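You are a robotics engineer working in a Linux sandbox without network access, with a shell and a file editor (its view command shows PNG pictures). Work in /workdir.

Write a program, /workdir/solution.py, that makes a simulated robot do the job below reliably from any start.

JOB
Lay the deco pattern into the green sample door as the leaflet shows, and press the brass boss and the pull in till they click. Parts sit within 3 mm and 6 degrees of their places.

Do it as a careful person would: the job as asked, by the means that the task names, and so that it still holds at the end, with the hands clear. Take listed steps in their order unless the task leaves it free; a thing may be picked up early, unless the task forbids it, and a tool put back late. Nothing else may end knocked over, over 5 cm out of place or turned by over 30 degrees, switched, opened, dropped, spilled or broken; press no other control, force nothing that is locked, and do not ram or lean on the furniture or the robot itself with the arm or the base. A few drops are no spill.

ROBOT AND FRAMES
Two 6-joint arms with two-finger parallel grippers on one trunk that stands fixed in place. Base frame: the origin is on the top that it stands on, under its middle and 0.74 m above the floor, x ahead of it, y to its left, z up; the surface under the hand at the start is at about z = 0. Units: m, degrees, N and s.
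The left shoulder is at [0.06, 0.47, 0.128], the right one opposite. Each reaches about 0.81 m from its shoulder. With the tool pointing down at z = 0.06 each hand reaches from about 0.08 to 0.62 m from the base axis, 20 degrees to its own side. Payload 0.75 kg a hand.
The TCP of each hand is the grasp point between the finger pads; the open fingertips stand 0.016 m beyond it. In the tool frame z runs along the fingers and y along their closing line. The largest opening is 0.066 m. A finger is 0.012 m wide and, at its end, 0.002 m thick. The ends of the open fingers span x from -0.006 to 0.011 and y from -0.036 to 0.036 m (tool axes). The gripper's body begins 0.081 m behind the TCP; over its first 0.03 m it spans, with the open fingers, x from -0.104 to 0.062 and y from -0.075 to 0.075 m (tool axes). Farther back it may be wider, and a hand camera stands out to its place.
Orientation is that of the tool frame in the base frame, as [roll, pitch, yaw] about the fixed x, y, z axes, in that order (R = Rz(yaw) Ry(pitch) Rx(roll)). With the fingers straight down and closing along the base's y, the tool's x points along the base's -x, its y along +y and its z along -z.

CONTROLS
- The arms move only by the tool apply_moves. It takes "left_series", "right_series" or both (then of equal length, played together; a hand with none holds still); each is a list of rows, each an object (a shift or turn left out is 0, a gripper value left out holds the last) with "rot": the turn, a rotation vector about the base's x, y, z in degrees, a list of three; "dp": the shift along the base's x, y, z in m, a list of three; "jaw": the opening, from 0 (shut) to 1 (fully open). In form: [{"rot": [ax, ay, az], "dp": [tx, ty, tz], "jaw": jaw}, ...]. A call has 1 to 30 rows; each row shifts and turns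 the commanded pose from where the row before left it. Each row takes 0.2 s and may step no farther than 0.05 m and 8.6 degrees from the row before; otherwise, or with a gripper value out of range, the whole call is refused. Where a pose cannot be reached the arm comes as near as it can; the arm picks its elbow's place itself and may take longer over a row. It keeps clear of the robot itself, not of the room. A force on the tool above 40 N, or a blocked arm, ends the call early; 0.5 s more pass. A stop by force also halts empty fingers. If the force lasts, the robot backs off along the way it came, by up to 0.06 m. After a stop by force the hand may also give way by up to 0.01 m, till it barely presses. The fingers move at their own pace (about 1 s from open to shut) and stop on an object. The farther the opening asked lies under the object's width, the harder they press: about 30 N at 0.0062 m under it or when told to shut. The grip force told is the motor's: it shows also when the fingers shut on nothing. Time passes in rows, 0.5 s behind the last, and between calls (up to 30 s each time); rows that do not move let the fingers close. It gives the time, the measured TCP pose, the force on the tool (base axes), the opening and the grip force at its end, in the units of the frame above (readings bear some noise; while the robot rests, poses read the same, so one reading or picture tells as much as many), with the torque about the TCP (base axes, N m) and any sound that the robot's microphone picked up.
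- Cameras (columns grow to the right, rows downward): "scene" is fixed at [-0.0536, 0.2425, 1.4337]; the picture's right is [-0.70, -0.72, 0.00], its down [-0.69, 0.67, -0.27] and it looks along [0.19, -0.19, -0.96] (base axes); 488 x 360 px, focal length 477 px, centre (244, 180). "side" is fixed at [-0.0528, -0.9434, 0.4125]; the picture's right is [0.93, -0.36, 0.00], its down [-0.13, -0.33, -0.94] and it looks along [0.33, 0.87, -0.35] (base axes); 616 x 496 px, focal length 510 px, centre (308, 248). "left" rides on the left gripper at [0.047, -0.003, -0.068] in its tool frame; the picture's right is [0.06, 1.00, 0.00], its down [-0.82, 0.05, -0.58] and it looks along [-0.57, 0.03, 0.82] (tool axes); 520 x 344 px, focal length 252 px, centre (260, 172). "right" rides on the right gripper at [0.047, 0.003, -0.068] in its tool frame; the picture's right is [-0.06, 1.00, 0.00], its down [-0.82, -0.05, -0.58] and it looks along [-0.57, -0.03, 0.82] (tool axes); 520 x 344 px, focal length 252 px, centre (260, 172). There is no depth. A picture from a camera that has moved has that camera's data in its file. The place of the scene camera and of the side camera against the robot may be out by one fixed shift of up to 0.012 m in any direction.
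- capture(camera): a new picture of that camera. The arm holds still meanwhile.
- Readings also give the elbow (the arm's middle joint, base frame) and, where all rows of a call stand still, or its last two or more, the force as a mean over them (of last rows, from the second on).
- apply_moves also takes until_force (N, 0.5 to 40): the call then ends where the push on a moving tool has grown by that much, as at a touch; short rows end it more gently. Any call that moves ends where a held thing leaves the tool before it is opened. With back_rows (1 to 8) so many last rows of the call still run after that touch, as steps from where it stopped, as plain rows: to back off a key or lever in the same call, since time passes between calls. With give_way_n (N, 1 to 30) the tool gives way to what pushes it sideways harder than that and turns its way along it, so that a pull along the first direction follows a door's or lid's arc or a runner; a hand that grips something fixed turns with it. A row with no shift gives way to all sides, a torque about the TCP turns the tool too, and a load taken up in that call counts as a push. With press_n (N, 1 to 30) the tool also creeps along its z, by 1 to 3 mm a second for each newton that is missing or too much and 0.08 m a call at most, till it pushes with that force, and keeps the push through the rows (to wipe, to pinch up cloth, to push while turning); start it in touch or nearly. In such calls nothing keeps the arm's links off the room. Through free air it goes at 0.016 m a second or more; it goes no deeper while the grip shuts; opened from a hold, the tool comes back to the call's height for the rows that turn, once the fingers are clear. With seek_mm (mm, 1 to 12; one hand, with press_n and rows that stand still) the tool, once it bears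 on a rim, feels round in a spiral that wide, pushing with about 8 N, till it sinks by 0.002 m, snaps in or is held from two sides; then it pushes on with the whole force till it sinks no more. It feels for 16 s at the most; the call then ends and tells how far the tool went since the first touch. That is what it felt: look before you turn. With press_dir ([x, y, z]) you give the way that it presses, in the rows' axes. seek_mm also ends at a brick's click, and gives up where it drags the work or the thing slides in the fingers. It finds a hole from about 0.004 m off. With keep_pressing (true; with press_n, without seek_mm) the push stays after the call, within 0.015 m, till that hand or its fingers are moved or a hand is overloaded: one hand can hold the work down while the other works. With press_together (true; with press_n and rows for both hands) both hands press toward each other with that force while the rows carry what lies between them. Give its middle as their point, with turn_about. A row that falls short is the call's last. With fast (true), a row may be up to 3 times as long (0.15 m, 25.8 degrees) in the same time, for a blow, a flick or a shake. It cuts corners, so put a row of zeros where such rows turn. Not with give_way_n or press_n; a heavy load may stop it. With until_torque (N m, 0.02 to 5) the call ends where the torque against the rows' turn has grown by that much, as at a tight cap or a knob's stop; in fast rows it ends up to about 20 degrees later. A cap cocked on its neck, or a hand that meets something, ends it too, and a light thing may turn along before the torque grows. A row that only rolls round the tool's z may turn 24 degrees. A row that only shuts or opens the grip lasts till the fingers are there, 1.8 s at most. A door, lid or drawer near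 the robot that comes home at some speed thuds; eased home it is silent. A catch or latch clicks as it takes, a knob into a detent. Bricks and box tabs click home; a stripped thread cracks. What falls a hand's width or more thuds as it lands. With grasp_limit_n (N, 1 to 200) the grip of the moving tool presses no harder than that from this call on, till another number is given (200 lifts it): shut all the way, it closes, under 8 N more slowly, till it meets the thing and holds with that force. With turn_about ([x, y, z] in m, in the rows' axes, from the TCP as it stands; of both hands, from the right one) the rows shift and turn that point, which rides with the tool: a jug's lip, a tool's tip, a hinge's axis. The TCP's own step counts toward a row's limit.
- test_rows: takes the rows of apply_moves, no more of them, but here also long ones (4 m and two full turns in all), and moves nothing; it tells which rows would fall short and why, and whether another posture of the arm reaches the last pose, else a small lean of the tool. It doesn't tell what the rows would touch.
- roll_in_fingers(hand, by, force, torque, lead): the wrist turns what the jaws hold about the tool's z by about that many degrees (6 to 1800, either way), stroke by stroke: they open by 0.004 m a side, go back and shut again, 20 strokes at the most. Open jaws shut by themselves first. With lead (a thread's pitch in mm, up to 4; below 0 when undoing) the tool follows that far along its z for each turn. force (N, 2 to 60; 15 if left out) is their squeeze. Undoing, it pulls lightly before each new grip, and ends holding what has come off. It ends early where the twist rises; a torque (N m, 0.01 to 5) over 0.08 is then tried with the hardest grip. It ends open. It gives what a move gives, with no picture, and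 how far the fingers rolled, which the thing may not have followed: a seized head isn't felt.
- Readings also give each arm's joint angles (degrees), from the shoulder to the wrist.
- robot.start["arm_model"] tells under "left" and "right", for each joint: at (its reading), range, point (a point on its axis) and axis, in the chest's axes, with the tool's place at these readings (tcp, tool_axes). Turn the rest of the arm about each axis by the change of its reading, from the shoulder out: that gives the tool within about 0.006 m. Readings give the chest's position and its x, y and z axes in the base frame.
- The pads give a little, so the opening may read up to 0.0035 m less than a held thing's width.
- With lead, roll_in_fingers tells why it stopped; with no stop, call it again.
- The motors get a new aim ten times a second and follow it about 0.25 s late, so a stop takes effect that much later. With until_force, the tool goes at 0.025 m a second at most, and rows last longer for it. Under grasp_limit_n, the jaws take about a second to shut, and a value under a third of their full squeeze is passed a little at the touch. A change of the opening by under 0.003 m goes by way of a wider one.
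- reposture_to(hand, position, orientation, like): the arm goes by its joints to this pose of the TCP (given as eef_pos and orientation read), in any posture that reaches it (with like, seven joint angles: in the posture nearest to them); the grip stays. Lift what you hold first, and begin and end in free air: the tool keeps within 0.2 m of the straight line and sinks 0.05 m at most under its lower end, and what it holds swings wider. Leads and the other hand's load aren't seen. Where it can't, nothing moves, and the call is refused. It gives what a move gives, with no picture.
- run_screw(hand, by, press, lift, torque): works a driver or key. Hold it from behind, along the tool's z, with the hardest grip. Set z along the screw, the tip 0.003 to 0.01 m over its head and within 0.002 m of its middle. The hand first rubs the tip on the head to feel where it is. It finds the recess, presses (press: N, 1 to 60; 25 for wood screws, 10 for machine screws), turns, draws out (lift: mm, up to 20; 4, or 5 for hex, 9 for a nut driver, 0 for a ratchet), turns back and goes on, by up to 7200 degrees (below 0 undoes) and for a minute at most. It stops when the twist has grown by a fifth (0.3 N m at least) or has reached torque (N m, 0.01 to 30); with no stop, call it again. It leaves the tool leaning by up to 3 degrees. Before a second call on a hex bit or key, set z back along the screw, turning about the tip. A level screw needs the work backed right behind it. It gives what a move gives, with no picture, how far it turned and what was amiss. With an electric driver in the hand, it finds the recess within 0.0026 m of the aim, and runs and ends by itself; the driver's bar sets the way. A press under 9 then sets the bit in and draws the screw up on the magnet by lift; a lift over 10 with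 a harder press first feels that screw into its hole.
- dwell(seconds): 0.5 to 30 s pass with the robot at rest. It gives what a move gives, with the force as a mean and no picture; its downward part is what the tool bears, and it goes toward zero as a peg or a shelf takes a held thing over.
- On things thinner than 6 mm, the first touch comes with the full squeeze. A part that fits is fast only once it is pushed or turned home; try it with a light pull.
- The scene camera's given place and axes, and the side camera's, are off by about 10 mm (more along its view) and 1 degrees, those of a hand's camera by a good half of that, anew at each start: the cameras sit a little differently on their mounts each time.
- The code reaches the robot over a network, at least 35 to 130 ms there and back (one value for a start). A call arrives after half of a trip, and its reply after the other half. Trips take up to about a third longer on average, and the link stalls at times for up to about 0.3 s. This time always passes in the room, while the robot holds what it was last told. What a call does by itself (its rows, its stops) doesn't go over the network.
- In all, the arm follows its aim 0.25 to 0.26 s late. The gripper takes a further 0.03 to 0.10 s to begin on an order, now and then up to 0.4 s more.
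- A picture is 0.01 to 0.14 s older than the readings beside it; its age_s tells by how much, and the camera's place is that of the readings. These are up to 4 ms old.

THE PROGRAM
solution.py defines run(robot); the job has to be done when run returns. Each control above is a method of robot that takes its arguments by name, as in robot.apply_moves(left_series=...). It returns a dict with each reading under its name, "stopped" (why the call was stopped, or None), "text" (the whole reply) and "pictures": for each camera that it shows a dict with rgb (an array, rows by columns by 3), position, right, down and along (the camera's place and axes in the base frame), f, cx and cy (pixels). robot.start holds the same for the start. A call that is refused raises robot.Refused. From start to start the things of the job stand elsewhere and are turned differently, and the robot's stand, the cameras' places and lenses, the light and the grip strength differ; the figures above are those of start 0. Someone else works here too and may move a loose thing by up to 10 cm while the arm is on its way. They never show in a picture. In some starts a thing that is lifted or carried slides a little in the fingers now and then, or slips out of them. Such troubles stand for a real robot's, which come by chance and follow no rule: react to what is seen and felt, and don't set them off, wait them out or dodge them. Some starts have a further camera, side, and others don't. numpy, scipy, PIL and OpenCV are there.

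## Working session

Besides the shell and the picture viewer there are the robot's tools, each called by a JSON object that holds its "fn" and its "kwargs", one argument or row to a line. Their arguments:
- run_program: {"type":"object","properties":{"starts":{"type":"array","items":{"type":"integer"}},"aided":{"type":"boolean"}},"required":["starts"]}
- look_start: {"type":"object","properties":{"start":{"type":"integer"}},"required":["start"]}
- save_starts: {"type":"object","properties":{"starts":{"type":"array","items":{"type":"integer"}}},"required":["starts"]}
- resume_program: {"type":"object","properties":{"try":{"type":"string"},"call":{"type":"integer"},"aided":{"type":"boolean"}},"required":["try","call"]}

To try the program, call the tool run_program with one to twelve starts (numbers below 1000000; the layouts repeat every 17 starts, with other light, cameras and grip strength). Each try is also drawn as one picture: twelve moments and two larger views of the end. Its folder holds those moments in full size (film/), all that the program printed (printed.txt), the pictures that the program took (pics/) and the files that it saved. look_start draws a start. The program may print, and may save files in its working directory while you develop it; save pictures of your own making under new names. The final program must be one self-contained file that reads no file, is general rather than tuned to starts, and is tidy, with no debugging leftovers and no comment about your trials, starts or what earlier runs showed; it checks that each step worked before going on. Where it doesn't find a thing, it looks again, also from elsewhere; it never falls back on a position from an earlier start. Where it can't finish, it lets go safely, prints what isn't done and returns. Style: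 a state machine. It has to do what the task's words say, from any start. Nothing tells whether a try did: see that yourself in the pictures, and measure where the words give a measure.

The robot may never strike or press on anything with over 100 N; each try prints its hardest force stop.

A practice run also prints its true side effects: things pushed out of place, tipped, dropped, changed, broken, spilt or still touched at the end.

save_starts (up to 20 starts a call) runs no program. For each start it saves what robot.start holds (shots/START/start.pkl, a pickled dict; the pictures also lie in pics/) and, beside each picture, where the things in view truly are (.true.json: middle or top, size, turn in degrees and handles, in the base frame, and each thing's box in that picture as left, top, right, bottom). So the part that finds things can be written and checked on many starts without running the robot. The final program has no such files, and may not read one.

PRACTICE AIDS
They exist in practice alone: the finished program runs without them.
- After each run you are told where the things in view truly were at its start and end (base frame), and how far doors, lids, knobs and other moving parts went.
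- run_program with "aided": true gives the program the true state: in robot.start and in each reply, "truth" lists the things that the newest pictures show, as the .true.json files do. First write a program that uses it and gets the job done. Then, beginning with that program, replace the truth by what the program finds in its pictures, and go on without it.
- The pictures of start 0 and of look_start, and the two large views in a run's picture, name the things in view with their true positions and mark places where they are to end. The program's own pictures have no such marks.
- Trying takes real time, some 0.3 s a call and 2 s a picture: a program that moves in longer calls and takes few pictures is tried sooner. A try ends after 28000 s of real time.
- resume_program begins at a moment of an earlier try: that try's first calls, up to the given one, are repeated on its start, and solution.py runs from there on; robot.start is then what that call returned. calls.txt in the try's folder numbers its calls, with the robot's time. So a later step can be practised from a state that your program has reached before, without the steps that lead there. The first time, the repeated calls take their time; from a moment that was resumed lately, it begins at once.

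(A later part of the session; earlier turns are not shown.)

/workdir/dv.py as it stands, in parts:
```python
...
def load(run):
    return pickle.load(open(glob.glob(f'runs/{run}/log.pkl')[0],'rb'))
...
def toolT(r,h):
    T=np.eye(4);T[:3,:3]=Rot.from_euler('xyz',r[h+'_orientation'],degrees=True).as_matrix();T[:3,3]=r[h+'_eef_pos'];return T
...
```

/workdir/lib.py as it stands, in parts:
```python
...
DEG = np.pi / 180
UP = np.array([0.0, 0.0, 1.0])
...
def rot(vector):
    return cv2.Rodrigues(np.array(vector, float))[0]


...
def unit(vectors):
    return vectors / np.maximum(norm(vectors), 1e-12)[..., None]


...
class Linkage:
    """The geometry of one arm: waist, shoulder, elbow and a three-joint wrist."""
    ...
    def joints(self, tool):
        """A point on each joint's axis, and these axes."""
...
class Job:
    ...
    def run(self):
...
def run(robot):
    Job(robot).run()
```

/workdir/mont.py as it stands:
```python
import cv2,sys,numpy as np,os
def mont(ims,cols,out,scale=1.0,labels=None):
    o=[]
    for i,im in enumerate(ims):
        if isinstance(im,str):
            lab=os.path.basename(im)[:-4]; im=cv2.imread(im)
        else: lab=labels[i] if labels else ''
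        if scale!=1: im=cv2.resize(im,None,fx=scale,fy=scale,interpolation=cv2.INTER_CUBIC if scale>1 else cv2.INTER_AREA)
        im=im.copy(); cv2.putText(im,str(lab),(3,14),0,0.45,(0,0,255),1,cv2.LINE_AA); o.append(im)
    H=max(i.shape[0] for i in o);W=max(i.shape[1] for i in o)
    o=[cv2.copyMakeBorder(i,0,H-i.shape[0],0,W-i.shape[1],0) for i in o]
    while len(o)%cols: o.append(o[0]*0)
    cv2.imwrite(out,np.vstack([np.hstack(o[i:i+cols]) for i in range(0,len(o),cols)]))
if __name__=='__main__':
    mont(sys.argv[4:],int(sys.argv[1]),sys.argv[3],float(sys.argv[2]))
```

View /workdir/runs/009_start0/film.png

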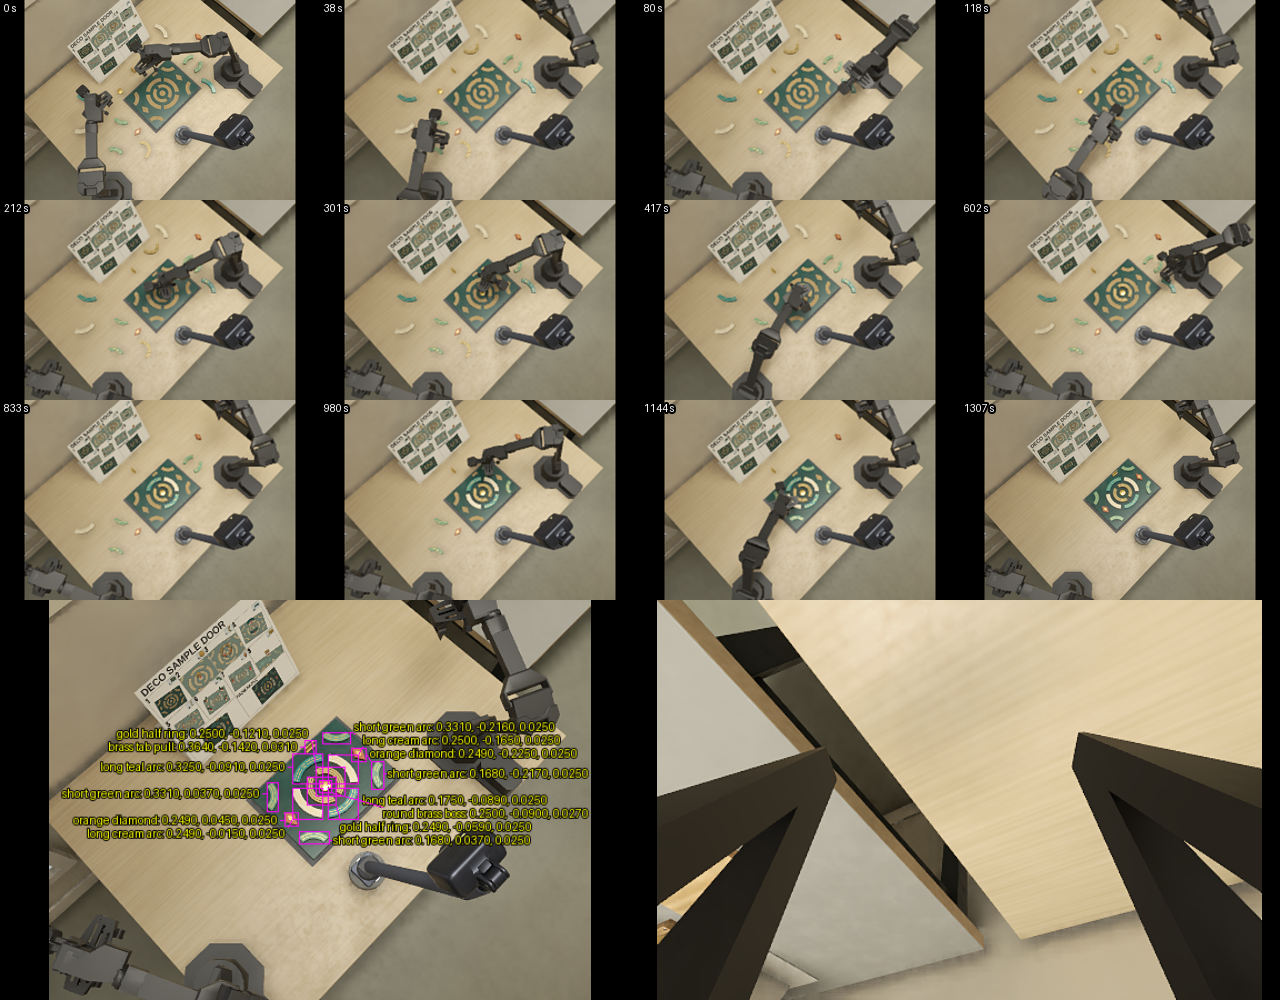

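```bash
cd /workdir && head -150 runs/009_start0/notes.txt | cut -c1-230
```

```text
[find_door] call 0 t=0 cpu=1
[calibrate] call 3 t=10 cpu=1
[survey] call 34 t=80 cpu=10
   ! 35 None ['right hand out of reach, approached as far as the arm can: row 11 (row 11: joint 5 at its end (1 is at the shoulder); short by 0.008 m and 3.0 degrees)']
   ! 37 None ['right hand out of reach, approached as far as the arm can: row 2 (row 2: joint 5 at its end (1 is at the shoulder); short by 0.018 m and 4.0 degrees)']
   ! 39 None ['right hand out of reach, approached as far as the arm can: row 2 (row 2: joint 5 at its end (1 is at the shoulder); short by 0.009 m and 4.0 degrees)']
   ! 41 None ['right hand out of reach, approached as far as the arm can: row 2 (row 2: joint 5 at its end (1 is at the shoulder); short by 0.006 m and 3.0 degrees)']
   ! 56 None ['left hand out of reach, approached as far as the arm can: row 5 (row 5: joint 5 at its end (1 is at the shoulder); short by 0.003 m and 1.0 degrees)']
   ! 58 None ['left hand out of reach, approached as far as the arm can: row 2 (row 2: joint 5 at its end (1 is at the shoulder); short by 0.011 m and 5.0 degrees)']
   ! 60 None ['left hand out of reach, approached as far as the arm can: row 2 (row 2: joint 5 at its end (1 is at the shoulder); short by 0.008 m and 4.0 degrees)']
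   ! 62 None ['left hand out of reach, approached as far as the arm can: row 3 (row 3: joint 5 at its end (1 is at the shoulder); short by 0.017 m and 8.0 degrees)']
  door [251.21 -89.65] 0.160486693192182 leaflet (array([563.21, -83.65]), 2) [6, 7] [array([ 0.  ,  0.  , -0.08, -2.59,  0.78,  0.  ]), array([ 0.  ,  0.  ,  0.08,  2.59, -0.77,  0.  ])]
  loose [('orange', 354, -499, 0.44), ('green', 301, -346, 0.4), ('green', 212, -355, 0.4), ('half', 88, 176, 0.35), ('orange', 193, 159, 0.41), ('green', 296, 191, 0.35), ('green', 204, 306, 0.27), ('brass', 431, 71, 0.24), ('cre
[choose] call 75 t=128 cpu=49
===== left round brass boss -> round brass boss (middle) cost 2.1 at [431.  71.   0.] lean -20 sway 0 polar [-1.27  0.52  0.1   0.22]
[approach] call 75 t=128 cpu=49
  p36 loose q 0.68 tool-aim [  0.44  -0.11  -0.23  14.37  -3.63 -83.69] z 0.7
[grasp] call 77 t=163 cpu=50
  p37 loose q 0.11 tool-aim [  0.29  -0.05  -0.34   0.33   1.3  -29.69] z 0.7
[look_around] call 79 t=166 cpu=50
>> The round brass boss isn't where it was; looking for it.
   ! 85 None ['left hand out of reach, approached as far as the arm can: row 16 (row 16: joint 5 at its end (1 is at the shoulder); short by 0.01 m and 0.0 degrees)']
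[choose] call 86 t=182 cpu=57
===== right round brass boss -> round brass boss (middle) cost 1.7 at [451. -14.   0.] lean -10 sway 0 polar [ 1.11  0.39  0.11 -0.06]
[approach] call 86 t=182 cpu=57
  p41 loose q 0.68 tool-aim [ -0.17   0.48   0.22  15.05   6.68 -74.07] z -0.5
[grasp] call 89 t=196 cpu=59
  p42 loose q 0.62 tool-aim [ -0.05   0.4    0.03   2.49  -1.65 -29.89] z -1.0
  p43 loose q 0.66 tool-aim [ 0.01  0.64  0.11  0.25 -3.25  0.6 ] z -1.1
[carry] call 94 t=201 cpu=59
[insert] call 96 t=206 cpu=59
  p44 rel [ 0.85 -1.3  -0.01  2.6  -1.17 49.86] off 7.12 drop 46.8 top 50.3 held [ 0.6 -0.4  0.  -0.9 -1.1 -0.1] q [0.68, 0.67, 0.91] 375 tz 79.0
  p45 rel [ 0.8  -0.4  -0.   -4.04  3.46 21.14] off 5.68 drop 18.1 top 21.4 held [ 0.8 -0.4 -0.  -0.8 -1.  -0.2] q [0.67, 0.7, 0.85] 345 tz 50.0
  p46 rel [ 0.52 -0.37 -0.    2.37  2.05 11.46] off 1.53 drop 8.4 top 11.6 held [ 0.9 -0.4 -0.2 -0.9 -0.9 -0.3] q [0.68, 0.69, 0.85] 330 tz 41.0
  p47 rel [ 5.65 -3.05 -0.15  0.12  1.26 18.45] off 2.29 drop 15.2 top 20.3 held [ 5.6 -3.  -0.3 -1.5 -2.   4.3] q [0.66, 0.7, 0.85] 325 tz 43.0
  p48 rel [-5.36  2.69 -0.13 -2.48 -2.22 10.94] off 5.05 drop 7.6 top 12.7 held [-2.5  1.2  1.5 -3.7 -5.5  4.6] q [0.64, 0.7, 0.87] 282 tz 35.0
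  p49 rel [ 6.97 -4.51 -0.27  4.09  3.15 14.49] off 3.24 drop 10.7 top 16.9 held [ 6.  -4.   1.7 -1.9 -2.4  5.9] q [0.61, 0.72, 0.83] 304 tz 38.0
  p50 rel [ 3.48 -1.92 -0.06  0.13  3.09 10.39] off 1.72 drop 7.2 top 11.5 held [ 5.9 -4.   1.7 -1.8 -2.2  5.4] q [0.63, 0.65, 0.84] 306 tz 34.0
  p51 rel [ 2.24 -1.28 -0.03 -0.59 -0.48 13.1 ] off 3.05 drop 10.1 top 13.8 held [ 5.9 -4.   1.7 -1.8 -2.3  5.6] q [0.65, 0.66, 0.86] 300 tz 36.0
  p52 rel [ 0.94 -0.62 -0.01  1.31  2.54 11.19] off 0.97 drop 8.1 top 11.5 held [ 5.4 -3.9  1.8 -1.7 -2.   4.9] q [0.62, 0.59, 0.85] 310 tz 35.0
  p53 rel [ 0.38 -0.38 -0.    2.04  2.43 12.18] off 1.23 drop 9.2 top 12.3 held [ 4.7 -3.7  1.8 -1.5 -2.   4.3] q [0.65, 0.65, 0.85] 312 tz 37.0
  p54 rel [ 0.62 -0.66 -0.    1.69  1.62 10.66] off 0.89 drop 7.6 top 10.9 held [ 4.6 -3.8  1.9 -1.5 -2.   4.3] q [0.63, 0.63, 0.86] 305 tz 35.0
  p55 rel [ 1.04 -0.48 -0.    0.24  2.27 11.68] off 0.83 drop 8.6 top 12.0 held [ 4.5 -3.8  1.9 -1.5 -2.   4.1] q [0.62, 0.63, 0.85] 314 tz 36.0
  p56 rel [ 0.66 -0.5  -0.    1.    1.12 12.35] off 0.78 drop 9.3 top 12.6 held [ 4.2 -3.7  2.  -1.3 -1.9  3.9] q [0.62, 0.64, 0.84] 313 tz 37.0
  p57 rel [ 0.75 -0.64 -0.   -0.18  2.48 12.27] off 1.28 drop 9.2 top 12.6 held [ 4.3 -3.8  2.  -1.4 -2.   4.1] q [0.64, 0.61, 0.85] 316 tz 37.0
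  p58 rel [ 1.12 -0.47 -0.    0.75  2.82 13.54] off 0.78 drop 10.5 top 13.9 held [ 4.2 -3.8  2.  -1.3 -2.   4. ] q [0.65, 0.65, 0.85] 318 tz 38.0
  p59 rel [ 6.48 -3.85 -0.22  0.62  0.68  2.  ] off 1.28 drop -1.1 top 4.2 held [11.  -7.7  3.  -0.1 -0.2  2.8] q [0.61, 0.74, 0.85] 285 tz 29.0
   ! 128 None ['heard: snap']
  wiggled
  p60 rel [ 1.03 -0.59 -0.01  0.01  0.02  0.02] off 0.80 drop -3.0 top 0.4 held [ 5.8 -4.5  3.  -0.9 -1.5  2.7] q [0.61, 0.66, 0.86] 275 tz 27.0
[press] call 129 t=254 cpu=62
[release] call 129 t=254 cpu=62
>> The round brass boss (middle) is in.
  p61 after [ 0.84 -0.28 -0.   -0.17 -0.33  1.4 ] [0.38 1.66] [0.9, 0.71] clicked True (array([250., -90.,  27.]), -68.0, 0)
[choose] call 133 t=259 cpu=62
===== right gold half ring -> gold half ring (right) cost 2.0 at [ 474. -237.    0.] lean 0 sway 0 polar [1.03 0.39 0.11 2.4 ]
[approach] call 133 t=259 cpu=62
  p62 loose q 0.80 tool-aim [ -1.12  -1.57   0.13   6.15  -5.88 -90.84] z -0.5
[grasp] call 136 t=264 cpu=63
  p63 loose q 0.83 tool-aim [  0.27  -0.29  -0.43   1.83  -0.63 -34.25] z 0.2
  p64 loose q 0.86 tool-aim [ 0.47 -0.36 -0.3  -1.08  2.52  1.2 ] z 0.6
[carry] call 141 t=270 cpu=63
[insert] call 143 t=276 cpu=63
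  p65 rel [-0.47 -2.48  0.19 -4.55 -2.49 51.49] off 3.91 drop 48.6 top 54.0 held [ 0.2  0.1  0.1 -0.4  0.5  1.4] q [0.88, 0.89, 0.84] 329 tz 77.0
  p66 rel [ 0.46 -1.23  0.24  1.96 -1.07 13.43] off 3.73 drop 10.4 top 14.3 held [ 0.2  0.3 -0.  -0.5  0.5  1.4] q [0.89, 0.89, 0.77] 234 tz 39.0
  p67 rel [-0.74 -0.21 -0.08 -0.67 -1.86 13.79] off 0.97 drop 10.8 top 14.4 held [ 0.3  0.3 -0.  -0.5  0.5  1.5] q [0.88, 0.88, 0.79] 237 tz 39.0
  p68 rel [-0.62  0.63  0.44 -1.82 -1.69 12.57] off 1.19 drop 9.5 top 13.5 held [ 0.3  0.3 -0.  -0.5  0.5  1.5] q [0.89, 0.88, 0.78] 225 tz 38.0
  p69 rel [-0.91  0.63 -0.35 -0.26 -2.37 11.61] off 1.33 drop 8.6 top 12.7 held [ 0.4  0.3 -0.  -0.5  0.6  1.5] q [0.89, 0.89, 0.77] 234 tz 37.0
  p70 rel [-0.68  0.55  0.05 -2.85 -0.64 10.14] off 2.19 drop 7.1 top 11.0 held [ 0.4  0.3 -0.  -0.5  0.6  1.5] q [0.89, 0.89, 0.76] 223 tz 36.0
  p71 rel [-1.45  0.47  0.07  0.25 -3.88 13.98] off 2.29 drop 10.9 top 15.2 held [ 0.4  0.3  0.  -0.5  0.6  1.5] q [0.89, 0.89, 0.79] 248 tz 40.0
  p72 rel [-1.45  0.68 -0.   -0.56 -3.95 11.77] off 2.11 drop 8.7 top 13.2 held [ 0.4  0.3  0.  -0.5  0.6  1.4] q [0.89, 0.89, 0.78] 238 tz 37.0
  p73 rel [-0.81  0.94 -0.12 -1.82 -0.08 12.23] off 2.18 drop 9.2 top 13.5 held [ 0.5  0.3  0.  -0.5  0.6  1.5] q [0.89, 0.89, 0.79] 224 tz 38.0
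  p74 rel [-1.21  0.47  0.08  0.41 -1.62 12.98] off 1.87 drop 9.9 top 14.1 held [ 0.5  0.3  0.1 -0.5  0.6  1.5] q [0.88, 0.88, 0.78] 244 tz 39.0
  p75 rel [-1.15  0.57 -0.06 -2.06 -2.57 11.68] off 1.21 drop 8.6 top 12.8 held [ 0.5  0.3  0.  -0.5  0.6  1.5] q [0.89, 0.88, 0.76] 233 tz 37.0
  p76 rel [-0.98  0.92  0.11 -2.49 -1.18 11.63] off 1.67 drop 8.6 top 13.0 held [ 0.5  0.3  0.  -0.5  0.6  1.4] q [0.89, 0.89, 0.78] 225 tz 37.0
  p77 rel [-1.25  0.59  0.14 -0.94 -2.05 13.4 ] off 0.59 drop 10.3 top 14.6 held [ 0.5  0.3  0.1 -0.5  0.6  1.4] q [0.89, 0.89, 0.78] 241 tz 39.0
  p78 rel [ 0.38 -0.17 -0.17  0.75  0.75 -0.47] off 0.45 drop -3.5 top -0.4 held [ 0.4  0.4  0.  -0.5  0.6  1.5] q [0.9, 0.89, 0.78] 194 tz 25.0
[release] call 170 t=311 cpu=65
>> The gold half ring (right) is in.
  p79 after [ 0.26 -0.18  0.3   0.22  0.71 -0.76] [ 1.06 -0.67] [0.85, 0.87] clicked False (array([ 250., -121.,   25.]), 180.0, 0)
[choose] call 174 t=317 cpu=65
===== left gold half ring -> gold half ring (left) cost 2.4 at [ 88. 176.   0.] lean 10 sway 0 polar [-1.25  0.53  0.11 -2.17]
[approach] call 174 t=317 cpu=65
  p80 loose q 0.80 tool-aim [ -0.93  -0.31   2.09  14.92   1.52 -79.18] z -0.3
[grasp] call 179 t=331 cpu=67
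  p81 loose q 0.83 tool-aim [  0.33  -0.33   0.12  -1.64  -3.68 -33.13] z 0.3
  p82 loose q 0.79 tool-aim [ 0.05 -0.22 -0.29  0.03  2.17  0.5 ] z 0.4
[carry] call 184 t=338 cpu=67
[insert] call 186 t=345 cpu=68
  p83 rel [ 2.76  1.   -0.76 -2.83  1.42 37.87] off 7.95 drop 34.7 top 38.5 held [-0.1 -0.5 -0.6  0.   0.4  0.7] q [0.85, 0.85, 0.71] 382 tz 63.0
  p84 rel [ 1.34  0.97  0.63  4.28 -2.1  14.35] off 4.36 drop 11.5 top 14.8 held [-0.  -0.2  0.2 -0.6  0.5  0.7] q [0.87, 0.85, 0.74] 292 tz 39.0
  p85 rel [ 1.17  0.53  0.15 -1.3  -2.02 11.91] off 2.00 drop 8.9 top 12.2 held [ 0.  -0.2  0.2 -0.6  0.5  0.8] q [0.87, 0.88, 0.72] 285 tz 37.0
  p86 rel [ 0.31 -0.45 -0.56  3.22 -0.71 12.72] off 3.47 drop 9.7 top 13.0 held [-0.  -0.6 -0.5  0.   0.5  1. ] q [0.87, 0.88, 0.73] 274 tz 38.0
  p87 rel [-0.35  0.13  0.83 -1.12 -2.43 11.39] off 2.75 drop 8.4 top 11.7 held [ 0.  -0.5  0.3 -0.6  0.5  0.8] q [0.89, 0.89, 0.71] 288 tz 37.0
  p88 rel [-0.2  -0.32 -0.34  1.61  0.28 12.76] off 2.58 drop 9.8 top 13.2 held [ 0.  -0.5  0.3 -0.6  0.5  0.8] q [0.9, 0.9, 0.75] 279 tz 38.0
  p89 rel [-0.69  0.    0.28 -2.13 -1.12 11.33] off 2.90 drop 8.3 top 11.8 held [ 0.1 -0.5  0.3 -0.6  0.5  0.8] q [0.9, 0.9, 0.71] 294 tz 37.0
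  p90 rel [-0.88 -0.7  -1.04  3.13 -2.31 12.63] off 3.83 drop 9.6 top 13.8 held [ 0.1 -0.8 -0.4  0.1  0.5  1.1] q [0.87, 0.89, 0.74] 290 tz 38.0
  p91 rel [-0.88  0.02  0.85 -0.83 -1.79 12.11] off 2.24 drop 9.1 top 12.7 held [ 0.2 -0.6  0.3 -0.6  0.5  0.9] q [0.89, 0.89, 0.72] 293 tz 38.0
  p92 rel [-0.69 -0.38  0.01  2.25 -2.25 11.65] off 1.97 drop 8.6 top 12.4 held [ 0.2 -0.6  0.4 -0.6  0.5  0.9] q [0.88, 0.86, 0.74] 284 tz 37.0
  p93 rel [-0.68 -0.53 -0.7  -0.69 -1.15 11.58] off 1.93 drop 8.6 top 12.4 held [ 0.2 -0.8 -0.4  0.1  0.5  1. ] q [0.87, 0.9, 0.7] 289 tz 37.0
  p94 rel [-0.69  0.13  0.81 -0.37 -1.13  8.28] off 1.55 drop 5.3 top 8.8 held [ 0.2 -0.6  0.3 -0.6  0.6  0.9] q [0.89, 0.9, 0.75] 258 tz 34.0
  p95 rel [-0.6  -0.44 -0.61  1.45 -1.07 14.08] off 1.82 drop 11.1 top 14.8 held [ 0.2 -0.9 -0.3  0.1  0.5  1.1] q [0.88, 0.9, 0.75] 294 tz 39.0
  p96 rel [-1.23 -0.46 -0.19  1.46 -1.45 12.81] off 1.17 drop 9.8 top 13.9 held [ 0.2 -0.9 -0.3  0.1  0.5  1. ] q [0.87, 0.89, 0.75] 288 tz 38.0
  p97 rel [-0.65 -0.01  0.78 -2.07 -2.89 12.52] off 3.70 drop 9.5 top 12.9 held [ 0.2 -0.6  0.4 -0.6  0.5  0.9] q [0.89, 0.87, 0.71] 299 tz 38.0
  p98 rel [-1.04 -0.27 -0.7   3.02 -1.08 12.67] off 3.30 drop 9.6 top 13.5 held [ 0.2 -0.8 -0.4  0.1  0.5  1. ] q [0.87, 0.89, 0.73] 283 tz 38.0
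  p99 rel [-0.95  0.11  0.68 -1.08 -1.25 11.2 ] off 2.26 drop 8.2 top 11.9 held [ 0.2 -0.6  0.4 -0.6  0.5  0.8] q [0.88, 0.88, 0.71] 287 tz 37.0
  p100 rel [-0.76 -0.57 -0.45  1.88 -1.45 11.34] off 1.91 drop 8.3 top 12.3 held [ 0.1 -0.9 -0.3  0.1  0.5  1. ] q [0.88, 0.9, 0.74] 273 tz 37.0
  p101 rel [-0.59  0.1   0.5  -1.67 -0.03 10.86] off 3.02 drop 7.9 top 11.3 held [ 0.2 -0.7  0.4 -0.5  0.5  0.8] q [0.9, 0.9, 0.74] 280 tz 36.0
  p102 rel [-1.39 -0.85 -0.41  0.85 -3.45 13.93] off 2.11 drop 10.8 top 15.5 held [ 0.2 -0.8 -0.3  0.   0.5  1. ] q [0.89, 0.89, 0.71] 316 tz 39.0
  p103 rel [-0.73 -0.17 -0.26  1.13 -1.03 11.81] off 1.08 drop 8.8 top 12.4 held [ 0.1 -1.  -0.4  0.2  0.5  1. ] q [0.87, 0.89, 0.74] 279 tz 37.0
  p104 rel [-1.16 -0.66  0.   -0.04 -2.89 13.23] off 1.31 drop 10.2 top 14.5 held [ 0.1 -0.9 -0.3  0.1  0.5  1. ] q [0.88, 0.88, 0.71] 313 tz 39.0
  p105 rel [-0.9  -0.26  0.67  0.75 -2.48 11.84] off 1.76 drop 8.8 top 12.6 held [ 0.2 -0.6  0.3 -0.5  0.5  0.9] q [0.89, 0.89, 0.71] 287 tz 37.0
  p106 rel [-0.77 -0.17 -0.58  1.27 -0.64 11.66] off 1.78 drop 8.7 top 12.3 held [ 0.1 -0.9 -0.4  0.2  0.5  1. ] q [0.89, 0.89, 0.73] 279 tz 37.0
  p107 rel [-0.75 -0.08  0.42  0.09 -0.92 12.04] off 1.17 drop 9.0 top 12.6 held [ 0.2 -0.7  0.4 -0.6  0.5  0.9] q [0.89, 0.89, 0.73] 280 tz 38.0
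  p108 rel [-0.9  -0.58 -0.5   0.54 -1.72 12.05] off 0.74 drop 9.0 top 13.1 held [ 0.2 -0.9 -0.3  0.1  0.5  1. ] q [0.86, 0.89, 0.72] 288 tz 37.0
  p109 rel [-1.13  0.01  0.66  0.37 -2.09 11.42] off 1.36 drop 8.4 top 12.1 held [ 0.1 -0.8  0.4 -0.5  0.5  0.9] q [0.89, 0.89, 0.74] 284 tz 37.0
  p110 rel [-0.8  -0.51 -0.67  1.98 -0.77 13.25] off 2.44 drop 10.2 top 14.2 held [ 0.2 -1.  -0.3  0.1  0.5  1. ] q [0.86, 0.89, 0.74] 286 tz 39.0
  p111 rel [-0.63  0.05  0.76 -0.34 -1.17 10.94] off 1.60 drop 7.9 top 11.4 held [ 0.2 -0.7  0.4 -0.5  0.5  0.9] q [0.9, 0.89, 0.73] 273 tz 36.0
  p112 rel [-0.77 -0.55 -0.78  1.22 -2.5  10.78] off 2.24 drop 7.7 top 11.7 held [ 0.2 -1.  -0.4  0.2  0.5  1.1] q [0.87, 0.89, 0.72] 280 tz 36.0
  p113 rel [-1.12  0.09  0.69 -0.45 -0.33 14.87] off 2.71 drop 11.9 top 15.6 held [ 0.2 -0.7  0.3 -0.5  0.5  0.9] q [0.9, 0.9, 0.72] 303 tz 40.0
[put_back] call 247 t=428 cpu=73
[carry] call 247 t=428 cpu=73
[set_down] call 249 t=436 cpu=73
[choose] call 254 t=442 cpu=73
===== left gold half ring -> gold half ring (left) cost 3.0 at [ 91. 175.   0.] lean 0 sway 0 polar [-1.23  0.55  0.11  1.53]
[approach] call 254 t=442 cpu=73
  p115 loose q 0.79 tool-aim [  2.36  -1.56  -0.39  12.33   0.88 -80.93] z 0.3
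[grasp] call 257 t=449 cpu=74
  p116 loose q 0.83 tool-aim [ -0.99   0.33   0.9   -0.71   3.46 -36.62] z 1.2
  p117 loose q 0.82 tool-aim [-0.32  0.02  0.26  0.59  0.98 -1.09] z 0.9
[carry] call 262 t=454 cpu=74
[insert] call 265 t=464 cpu=74
  p118 rel [ 3.11  1.18 -1.31 -2.96  0.45 36.59] off 7.65 drop 33.5 top 37.3 held [ 0.1 -0.1 -0.9  1.1  0.7  0. ] q [0.86, 0.88, 0.75] 422 tz 62.0
  p119 rel [ 2.05  0.79  0.1   2.73 -2.95 16.29] off 2.35 drop 13.4 top 16.8 held [ 0.2 -0.1 -1.   1.1  0.7  0.2] q [0.87, 0.87, 0.7] 330 tz 41.0
  p120 rel [ 1.54  0.84 -0.12  1.19 -0.6  12.29] off 1.28 drop 9.3 top 12.7 held [ 0.3  0.  -1.1  1.1  0.7  0.3] q [0.89, 0.89, 0.72] 323 tz 37.0
  p121 rel [ 1.15  0.24  0.11 -0.25 -2.41 10.61] off 1.43 drop 7.7 top 10.8 held [ 0.3  0.  -1.1  1.1  0.7  0.3] q [0.88, 0.88, 0.71] 318 tz 36.0
  p122 rel [ 0.7   0.18  0.01  0.08 -0.78 11.64] off 0.74 drop 8.6 top 11.8 held [ 0.4  0.1 -1.1  1.1  0.7  0.3] q [0.9, 0.89, 0.71] 321 tz 37.0
  p123 rel [ 1.5   0.61  0.31 -0.75  0.89  0.28] off 1.03 drop -2.8 top 0.6 held [ 0.4  0.  -1.   1.1  0.8  0.2] q [0.89, 0.89, 0.69] 266 tz 26.0
[release] call 276 t=478 cpu=75
>> The gold half ring (left) is in.
  p124 after [ 0.74 -1.13  0.73 -0.41  0.78 -1.62] [ 1.44 -0.94] [0.8, 0.84] clicked False (array([249., -59.,  25.]), 1.0, 0)
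[choose] call 280 t=482 cpu=75
[survey] call 280 t=482 cpu=76
   ! 284 None ['right hand out of reach, approached as far as the arm can: row 6 (row 6: joint 5 at its end (1 is at the shoulder); short by 0.027 m and 7.0 degrees)']
   ! 286 None ['right hand out of reach, approached as far as the arm can: row 2 (row 2: joint 5 at its end (1 is at the shoulder); short by 0.013 m and 6.0 degrees)']
   ! 288 None ['right hand out of reach, approached as far as the arm can: row 3 (row 3: joint 5 at its end (1 is at the shoulder); short by 0.016 m and 8.0 degrees)']
   ! 290 None ['right hand out of reach, approached as far as the arm can: row 3 (row 3: joint 5 at its end (1 is at the shoulder); short by 0.007 m and 4.0 degrees)']
   ! 305 None ['left hand out of reach, approached as far as the arm can: row 5 (row 5: joint 5 at its end (1 is at the shoulder); short by 0.007 m and 2.0 degrees)']
   ! 307 None ['left hand out of reach, approached as far as the arm can: row 2 (row 2: joint 5 at its end (1 is at the shoulder); short by 0.012 m and 6.0 degrees)']
   ! 309 None ['left hand out of reach, approached as far as the arm can: row 2 (row 2: joint 5 at its end (1 is at the shoulder); short by 0.008 m and 4.0 degrees)']
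```

```bash
cd /workdir && cat > summ.py <<'E'
import sys,re,glob
for d in sorted(sum([glob.glob(f'runs/{a}*') for a in sys.argv[1:] if not a.startswith('-')],[])):
    L=open(d+'/notes.txt').read().split('\n');print('#####',d,[l for l in L if l.startswith('[')][-1])
    o='';n=0
    for l in L:
        if l.startswith('====='):
            print(o);w=l.split();o=f"{w[1][0]} {l.split('->')[1].split('cost')[0].strip()[-22:]} c{w[w.index('cost')+1]} l{w[w.index('lean')+1]} s{w[w.index('sway')+1]} r{l.split('polar')[1].strip(' []').split()[1]}: "
        elif ' rel ' in l:
            top=float(l.split('top ')[1].split()[0]);off=float(l.split('off ')[1].split()[0]);tz=l.split('tz ')[1]
            o+=f'L({off:.1f},{top:.1f},{tz[:2]})' if top<6.5 else '.'
        elif 'wiggled' in l:o+='W'
        elif 'loose q' in l:o+='q'+l.split('loose q ')[1][2:4]+' '
        elif ' after ' in l:o+=' after'+re.sub(r'\s+',' ',l.split(']',1)[1]).replace('array','').replace('clicked ','')
        elif 'heard' in l:o+='<'+l.split('heard: ')[1].split("'")[0]+'>'
        elif l.startswith('>>') and not l.endswith('is in.'):o+=' |'+l[3:70]+'| '
        elif l.startswith('[') and l.split(']')[0][1:] in('survey','put_back','recover','set_down','give_up'):o+=l.split(' t=')[0]
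        elif 'out of reach' in l:o+='!'
        elif 'none' in l or 'Error' in l:o+=l
    print(o)
E
python summ.py 009; grep -n "loose \[" runs/009_start0/notes.txt | cut -c1-600; grep -n -B6 -A3 "blocked" runs/009_start0/notes.txt | cut -c1-250 | head -40
```

```text
##### runs/009_start0 [finish] call 874 t=1301 cpu=160
[survey] call 34!!!!!!!!
l nd brass boss (middle) c2.1 l-20 s0 r0.52: q68 q11  |The round brass boss isn't where it was; looking for it.| !
r nd brass boss (middle) c1.7 l-10 s0 r0.39: q68 q62 q66 ...............L(1.3,4.2,29)<snap>WL(0.8,0.4,27) after [0.38 1.66] [0.9, 0.71] True (([250., -90., 27.]), -68.0, 0)
r gold half ring (right) c2.0 l0 s0 r0.39: q80 q83 q86 .............L(0.5,-0.4,25) after [ 1.06 -0.67] [0.85, 0.87] False (([ 250., -121., 25.]), 180.0, 0)
l gold half ring (left) c2.4 l10 s0 r0.53: q80 q83 q79 ...............................[put_back] call 247[set_down] call 249
l gold half ring (left) c3.0 l0 s0 r0.55: q79 q83 q82 .....L(1.0,0.6,26) after [ 1.44 -0.94] [0.8, 0.84] False (([249., -59., 25.]), 1.0, 0)[survey] call 280!!!!!!!!
r long teal arc (far) c1.4 l0 s0 r0.46: q89 !q88 !q86 !q86 !q87 q90 !q87 !q87 !q86 
r long teal arc (far) c2.2 l20 s0 r0.52: q89 !q88 !q91 !q89 !q90 !q88 !q89 !q91 !q90 
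r long teal arc (near) c1.6 l0 s0 r0.38:  |A move was cut short: stopped in row 4 (right hand): the arm was bl| [recover] call 364
r long teal arc (near) c1.6 l0 s0 r0.38: !q89 !q90 !q90 !q90 !q88 !q87 !q90 !q90 !q89 
l long teal arc (near) c2.4 l-10 s0 r0.52: q86 q87 q86 .....L(1.3,0.8,25) after [1.2 0.02] [0.8, 0.77] False (([175., -89., 25.]), 90.0, 0)
r long teal arc (far) c3.1 l-20 s0 r0.39: q88 !q88 !q85 q87 !q87 q86 !q86 !q82 !q84 
r long teal arc (far) c3.8 l20 s8 r0.43:  |A move was cut short: stopped in row 21 (right hand): the arm was b| [recover] call 430
r long teal arc (far) c3.8 l20 s8 r0.43: ! |The long teal arc isn't where it was; looking for it.| 
r long teal arc (far) c3.8 l20 s8 r0.43: q89 !q84 !q86 !q88 !q87 !q88 !q88 !q88 !q88 
r long teal arc (far) c4.4 l-20 s0 r0.53: q87 q83 q83 ....................L(1.2,-0.5,25) after [ 0.82 -0.92] [0.79, 0.86] False (([325., -90., 25.]), -90.0, 0)
r long cream arc (right) c1.3 l0 s0 r0.35: q86 q88 q81 ....L(1.1,0.0,25) after [ 0.86 -0.61] [0.83, 0.87] False (([ 250., -165., 25.]), 179.0, 0)
l long cream arc (left) c1.5 l0 s0 r0.51: q78 q72 q74 ..........L(1.0,3.8,29)WL(0.4,-0.1,25) after [1.51 0.25] [0.78, 0.74] False (([249., -15., 25.]), 0.0, 0)
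r green arc (near right) c1.3 l0 s0 r0.28: q84 q86 q87 .....L(0.9,-0.3,25) after [ 1.78 -0.91] [0.84, 0.84] False (([ 168., -217., 25.]), -45.0, 0)
r  green arc (far right) c1.3 l0 s0 r0.37: q87 q82 q82 ..............L(1.3,-0.5,25) after [ 0.38 -1.31] [0.86, 0.88] False (([ 331., -216., 25.]), 45.0, 0)
l t green arc (far left) c1.5 l0 s0 r0.51: q81 q83 q82 ....L(0.5,2.5,28)WL(1.5,-1.5,25) after [ 0.87 -0.89] [0.8, 0.79] False (([331., 37., 25.]), 135.0, 0)
l  green arc (near left) c1.7 l0 s0 r0.45: q78 q79 q78 .....L(0.6,-1.7,25) after [ 1.31 -1.74] [0.76, 0.78] False (([168., 37., 25.]), -135.0, 0)
l orange diamond (left) c1.3 l0 s0 r0.47: q77 q78 q83 ...L(1.6,2.8,29)WL(3.0,3.8,29)......................L(1.3,-0.5,25) after [ 0.5 -1.59] [0.76, 0.85] False (([249., 45., 25.]), -90.0, 0)
r orange diamond (right) c1.3 l0 s0 r0.31: q91 q91 q89 q91 q91 q91 q90 q91 q90 
r orange diamond (right) c1.3 l0 s0 r0.31: q91 q87 q89 .....L(1.4,-1.4,25) after [ 0.7 -2.46] [0.9, 0.88] False (([ 249., -225., 25.]), -90.0, 0)
r ss tab pull (far edge) c0.8 l-10 s0 r0.42: q80 q79 q75 q79 q75 q77 q74 q79 q77 
r ss tab pull (far edge) c1.3 l10 s0 r0.48: q83 q79 q82 q82 q81 q80 q81 ..............<snap>L(1.1,1.8,31) |The brass tab pull (far edge) isn't in.|  after [0.58 2.8 ] [0.83, 0.95] True (([ 364., -142., 31.]), -90.0, 0) |The pattern is complete.| 
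##### runs/009_start3 [finish] call 632 t=953 cpu=140
[survey] call 34!!!!!!!!
r nd brass boss (middle) c2.2 l-20 s0 r0.47: q61 q61 q60 .......<snap>L(0.9,-0.1,27) after [1.05 0.15] [0.81, 0.7] True (([300., 10., 27.]), -23.0, 0)[survey] call 104!!!!!!!!
l gold half ring (left) c2.0 l0 s0 r0.49: q74 q77 q77 ...L(6.9,4.6,28)WL(6.2,4.3,27)....L(0.3,-0.7,25) after [ 0.91 -0.38] [0.78, 0.78] False (([300., 41., 25.]), 0.0, 0)
r gold half ring (right) c2.0 l0 s0 r0.51: q75 q76 q81 .....L(0.8,-0.1,25) after [ 1.02 -0.7 ] [0.76, 0.79] False (([300., -21., 25.]), -179.0, 0)
r long teal arc (near) c1.5 l-10 s0 r0.46: q84 q79 q82 .....L(0.6,-0.0,25) after [0.81 0.57] [0.76, 0.75] False (([225., 9., 25.]), 91.0, 0)
l long teal arc (far) c1.6 l-10 s0 r0.52: q83 q80 q79 ..............L(1.1,0.0,25) after [0.8 0.11] [0.76, 0.78] False (([374., 10., 25.]), -90.0, 0)
r long cream arc (right) c1.4 l0 s0 r0.46: q64 q58 q71 .........L(1.2,0.2,25) after [1.85 1.17] [0.75, 0.8] False (([300., -65., 25.]), -180.0, 0)
l long cream arc (left) c1.7 l-10 s0 r0.43: q78 q77 q76 q75 q73 q77 q80 q76 q73 ...L(0.2,0.6,25) after [1.4 0.41] [0.75, 0.77] False (([299., 85., 25.]), 0.0, 0)
r  green arc (far right) c1.3 l0 s0 r0.48: q78 q73 q75 ...L(0.7,0.4,25) after [ 0.54 -0.02] [0.68, 0.76] False (([ 381., -117., 25.]), 45.0, 0)
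l t green arc (far left) c1.2 l0 s0 r0.46: q74 q73 q73 ...L(1.2,0.3,25) after [ 0.59 -0.31] [0.78, 0.76] False (([381., 137., 25.]), 135.0, 0)
r green arc (near right) c1.5 l0 s0 r0.4: q73 q75 q79 ..................L(2.1,-0.8,25) |The short green arc (near right) isn't in.|  after [2.72 0.57] [0.75, 0.76] False (([ 219., -117., 25.]), -45.0, 0)
l  green arc (near left) c1.4 l0 s0 r0.37: q75 q76 q75 ...L(1.0,0.4,25) after [ 0.5 -0.23] [0.82, 0.76] False (([218., 137., 25.]), -135.0, 0)
l orange diamond (left) c1.3 l0 s0 r0.41: q83 q83 !q84 q84 !q84 q85 !q85 q85 !q84 
r orange diamond (right) c1.3 l0 s0 r0.42: q83 !q86 !q85 q85 q86 q85 q85 ...L(2.2,-0.4,26) after [ 0.7 -0.83] [0.71, 0.84] False (([ 300., -125., 25.]), -90.0, 0)
l orange diamond (left) c1.5 l0 s0 r0.4: q79 !q76 !q79 !q79 !q78 !q78 !q79 !q78 !q80 
l orange diamond (left) c1.5 l0 s0 r0.4: q84 !q85 !q86 !q86 !q86 !q85 !q86 !q86 !q86 
l orange diamond (left) c1.9 l20 s0 r0.47: q69 q79 q82 ....L(0.9,-1.2,25) after [ 1.26 -1.26] [0.7, 0.82] False (([299., 145., 25.]), -90.0, 0)
r ss tab pull (far edge) c5.4 l-28 s8 r0.49: q63 q63 q63 ....L(1.9,4.4,35)WL(2.0,6.2,35)...L(1.0,6.3,35)WL(1.0,5.9,35).......L(6.7,6.2,36)WL(9.9,5.4,35)...<snap>L(0.4,1.3,31) after [1.49 0.28] [0.57, 0.77] True (([414., -42., 31.]), 91.0, 0) |The pattern is complete.| 
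13:  loose [('orange', 354, -499, 0.44), ('green', 301, -346, 0.4), ('green', 212, -355, 0.4), ('half', 88, 176, 0.35), ('orange', 193, 159, 0.41), ('green', 296, 191, 0.35), ('green', 204, 306, 0.27), ('brass', 431, 71, 0.24), ('cream', 399, 359, 0.29), ('half', 474, -237, 0.34), ('tab', 471, -70, 0.2), ('cream', 538, -378, 0.39), ('teal', 530, 240, 0.3)]
153:  loose [('orange', 354, -500, 0.43), ('orange', 193, 159, 0.35), ('green', 204, 307, 0.31), ('green', 301, -346, 0.42), ('teal', 98, -323, 0.45), ('cream', 539, -378, 0.38), ('cream', 399, 359, 0.3), ('green', 296, 191, 0.36), ('tab', 472, -70, 0.22), ('teal', 527, 238, 0.27), ('green', 211, -346, 0.16)]
192-  p161 loose q 0.91 tool-aim [ -0.54  -0.02  -0.04   2.79   1.14 -25.76] z 0.0
193-   ! 361 None ["right hand out of reach, approached as far as the arm can: row 1 (row 1: the arm would meet the robot's body; short by 0.014 m and 0.0 degrees)"]
194-  p162 loose q 0.90 tool-aim [ -0.59   0.03  -0.05   2.79   1.   -25.67] z -0.0
195-[choose] call 362 t=599 cpu=112
196-===== right long teal arc -> long teal arc (near) cost 1.6 at [  99. -324.    0.] lean 0 sway 0 polar [1.28 0.38 0.11 0.49]
197-[approach] call 362 t=599 cpu=112
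198:   ! 364 stopped in row 4 (right hand): the arm was blocked (arm near the robot's body); the commanded pose is now the measured one ['stops so far: 1', "stopped in row 4 (right hand): the arm was blocked (arm near the robot's body); the commanded
199:>> A move was cut short: stopped in row 4 (right hand): the arm was blocked (arm near the robot's body); the commanded pose is now the measured one
200-[recover] call 364 t=602 cpu=112
201-[choose] call 364 t=602 cpu=112
202-===== right long teal arc -> long teal arc (near) cost 1.6 at [  99. -324.    0.] lean 0 sway 0 polar [1.28 0.38 0.11 0.49]
--
279-   ! 427 None ["right hand out of reach, approached as far as the arm can: row 1 (row 1: the arm would meet the robot's body; short by 0.012 m and 0.0 degrees)", 'stops so far: 1']
280-  p190 loose q 0.84 tool-aim [ 0.17 -0.28  0.23 -0.72  0.06 -5.32] z 0.8
281-[choose] call 428 t=679 cpu=118
282-===== right long teal arc -> long teal arc (far) cost 3.8 at [  98. -324.    0.] lean 20 sway 8 polar [ 0.84  0.43  0.1  -2.22]
283-[approach] call 428 t=679 cpu=118
284-   ! 429 None ['stops so far: 1']
285:   ! 430 stopped in row 21 (right hand): the arm was blocked (arm near the robot's body); the commanded pose is now the measured one ['stops so far: 2', "stopped in row 21 (right hand): the arm was blocked (arm near the robot's body); the command
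286:>> A move was cut short: stopped in row 21 (right hand): the arm was blocked (arm near the robot's body); the commanded pose is now the measured one
287-[recover] call 430 t=686 cpu=118
288-[choose] call 430 t=686 cpu=118
289-===== right long teal arc -> long teal arc (far) cost 3.8 at [  98. -324.    0.] lean 20 sway 8 polar [ 0.84  0.43  0.1  -2.22]
```

```bash
cd /workdir && cat > t25.py <<'E'
import os;os.environ['OMP_NUM_THREADS']='1'
from dv import *
from lib import *
import sys
np.set_printoptions(precision=2,suppress=True,linewidth=170)
st=pickle.load(open('shots/0/start.pkl','rb'))
def ik(L,T):
    P,A=L.joints(T);sp=P[3]-P[1];w=np.arctan2(sp[1],sp[0]);up=unit(P[2]-P[1]);f=A[3]
    sg=lambda a,b,n:np.arctan2(np.cross(a,b)@n,a@b)
    return np.array([w,sg(UP,up,A[1]),sg(up,f,A[1]),sg(A[1],A[4],f),sg(f,T[:3,2],A[4]),sg(A[4],T[:3,1],T[:3,2])])/DEG
def history(run):
    log=pickle.load(open(f'runs/{run}/log.pkl','rb'));s=int(run.split('start')[1])%17
    st=pickle.load(open(f'shots/{s}/start.pkl','rb'));L={h:Linkage(st,h) for h in('left','right')};cmd={};out=[]
    for i,l in enumerate(log):
        if l['name']!='apply_moves':continue
        h='left' if 'left_series' in l['kw'] else 'right';rd=toolT(l['r'],h)
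        if h not in cmd or l['r']['stopped']:cmd[h]=rd.copy();continue
        for r in l['kw'][h+'_series']:
            cmd[h][:3,:3]=rot(np.array(r.get('rot',[0,0,0]))*DEG)@cmd[h][:3,:3];cmd[h][:3,3]+=r.get('dp',0)
        out.append((i,l['state'],h,ik(L[h],cmd[h]),ik(L[h],rd),len(l['kw'][h+'_series'])))
    return out
if __name__=='__main__':
  H=history('009_start0')
  for i,s,h,c,r,n in H:
    if 186<i<230:print(i,s,h,n,'cmd',c,'lag',c-r)
E
python t25.py
```

```text
187 insert left 10 cmd [-81.54  86.13  -0.   -61.88 135.06 -49.07] lag [ -10.34   31.48  -45.35  -70.46   57.93 -173.96]
189 insert left 10 cmd [-81.91  86.14   0.   -60.87 135.09 -48.18] lag [  -9.98   32.2   -47.15  -69.92   59.3  -172.56]
191 insert left 10 cmd [-81.86  85.98   0.   -59.94 134.98 -47.21] lag [ -10.25   33.06  -49.03  -69.28   61.11 -171.67]
193 insert left 8 cmd [-81.9   86.    -0.   -60.18 134.17 -47.  ] lag [ -10.12   33.32  -49.68  -68.97   61.11 -170.6 ]
195 insert left 9 cmd [-81.96  85.9    0.   -59.48 134.84 -46.38] lag [ -10.36   33.79  -50.49  -68.7    62.21 -171.16]
197 insert left 9 cmd [-81.97  85.91  -0.   -59.44 134.31 -46.1 ] lag [ -10.15   34.01  -51.11  -68.23   62.33 -170.05]
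199 insert left 9 cmd [-81.89  85.81  -0.   -58.92 134.59 -45.7 ] lag [ -10.37   33.68  -50.55  -67.89   62.72 -170.52]
201 insert left 9 cmd [-81.84  85.91   0.   -59.83 133.71 -46.42] lag [ -10.15   33.96  -50.9   -68.56   61.8  -169.95]
203 insert left 9 cmd [-81.92  85.88  -0.   -59.22 134.43 -45.95] lag [ -10.42   33.57  -50.36  -68.2    62.37 -170.5 ]
205 insert left 9 cmd [-82.01  85.88   0.   -59.42 134.37 -46.04] lag [ -10.19   34.14  -51.42  -68.4    62.81 -170.1 ]
207 insert left 9 cmd [-81.81  85.85   0.   -59.71 133.83 -46.16] lag [ -10.26   33.58  -51.06  -68.25   62.15 -169.82]
209 insert left 9 cmd [-81.93  85.53   0.   -59.05 134.48 -45.72] lag [ -10.37   33.68  -50.68  -67.85   62.16 -170.29]
211 insert left 9 cmd [-81.87  85.68  -0.   -59.35 133.87 -45.84] lag [ -10.33   34.06  -51.42  -68.05   62.58 -169.8 ]
213 insert left 9 cmd [-81.89  85.76  -0.   -59.63 133.73 -46.11] lag [ -10.04   33.61  -50.44  -68.33   61.42 -169.63]
215 insert left 9 cmd [-81.87  85.76  -0.   -59.03 134.45 -45.57] lag [ -10.59   34.02  -51.22  -67.53   63.01 -170.45]
217 insert left 9 cmd [-81.92  85.82  -0.   -59.46 133.83 -46.11] lag [ -10.29   33.99  -51.26  -67.95   62.16 -169.94]
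219 insert left 10 cmd [-81.97  85.72  -0.   -58.84 134.42 -45.72] lag [ -10.42   33.62  -50.85  -67.71   62.63 -170.02]
221 insert left 9 cmd [-81.96  85.7    0.   -59.26 133.99 -45.96] lag [ -10.27   33.82  -51.23  -67.89   61.98 -169.9 ]
223 insert left 9 cmd [-81.95  85.54  -0.   -58.52 134.35 -45.35] lag [ -10.23   33.87  -51.13  -67.53   63.07 -169.46]
225 insert left 9 cmd [-81.86  85.76  -0.   -59.26 134.17 -45.89] lag [ -10.4    33.73  -50.77  -67.73   62.06 -170.14]
227 insert left 9 cmd [-81.86  85.73  -0.   -59.28 133.9  -45.96] lag [ -10.09   33.86  -50.85  -68.2    62.13 -169.56]
229 insert left 9 cmd [-81.8   85.87   0.   -59.6  134.02 -46.1 ] lag [ -10.2    33.61  -50.38  -68.36   61.86 -169.94]
```

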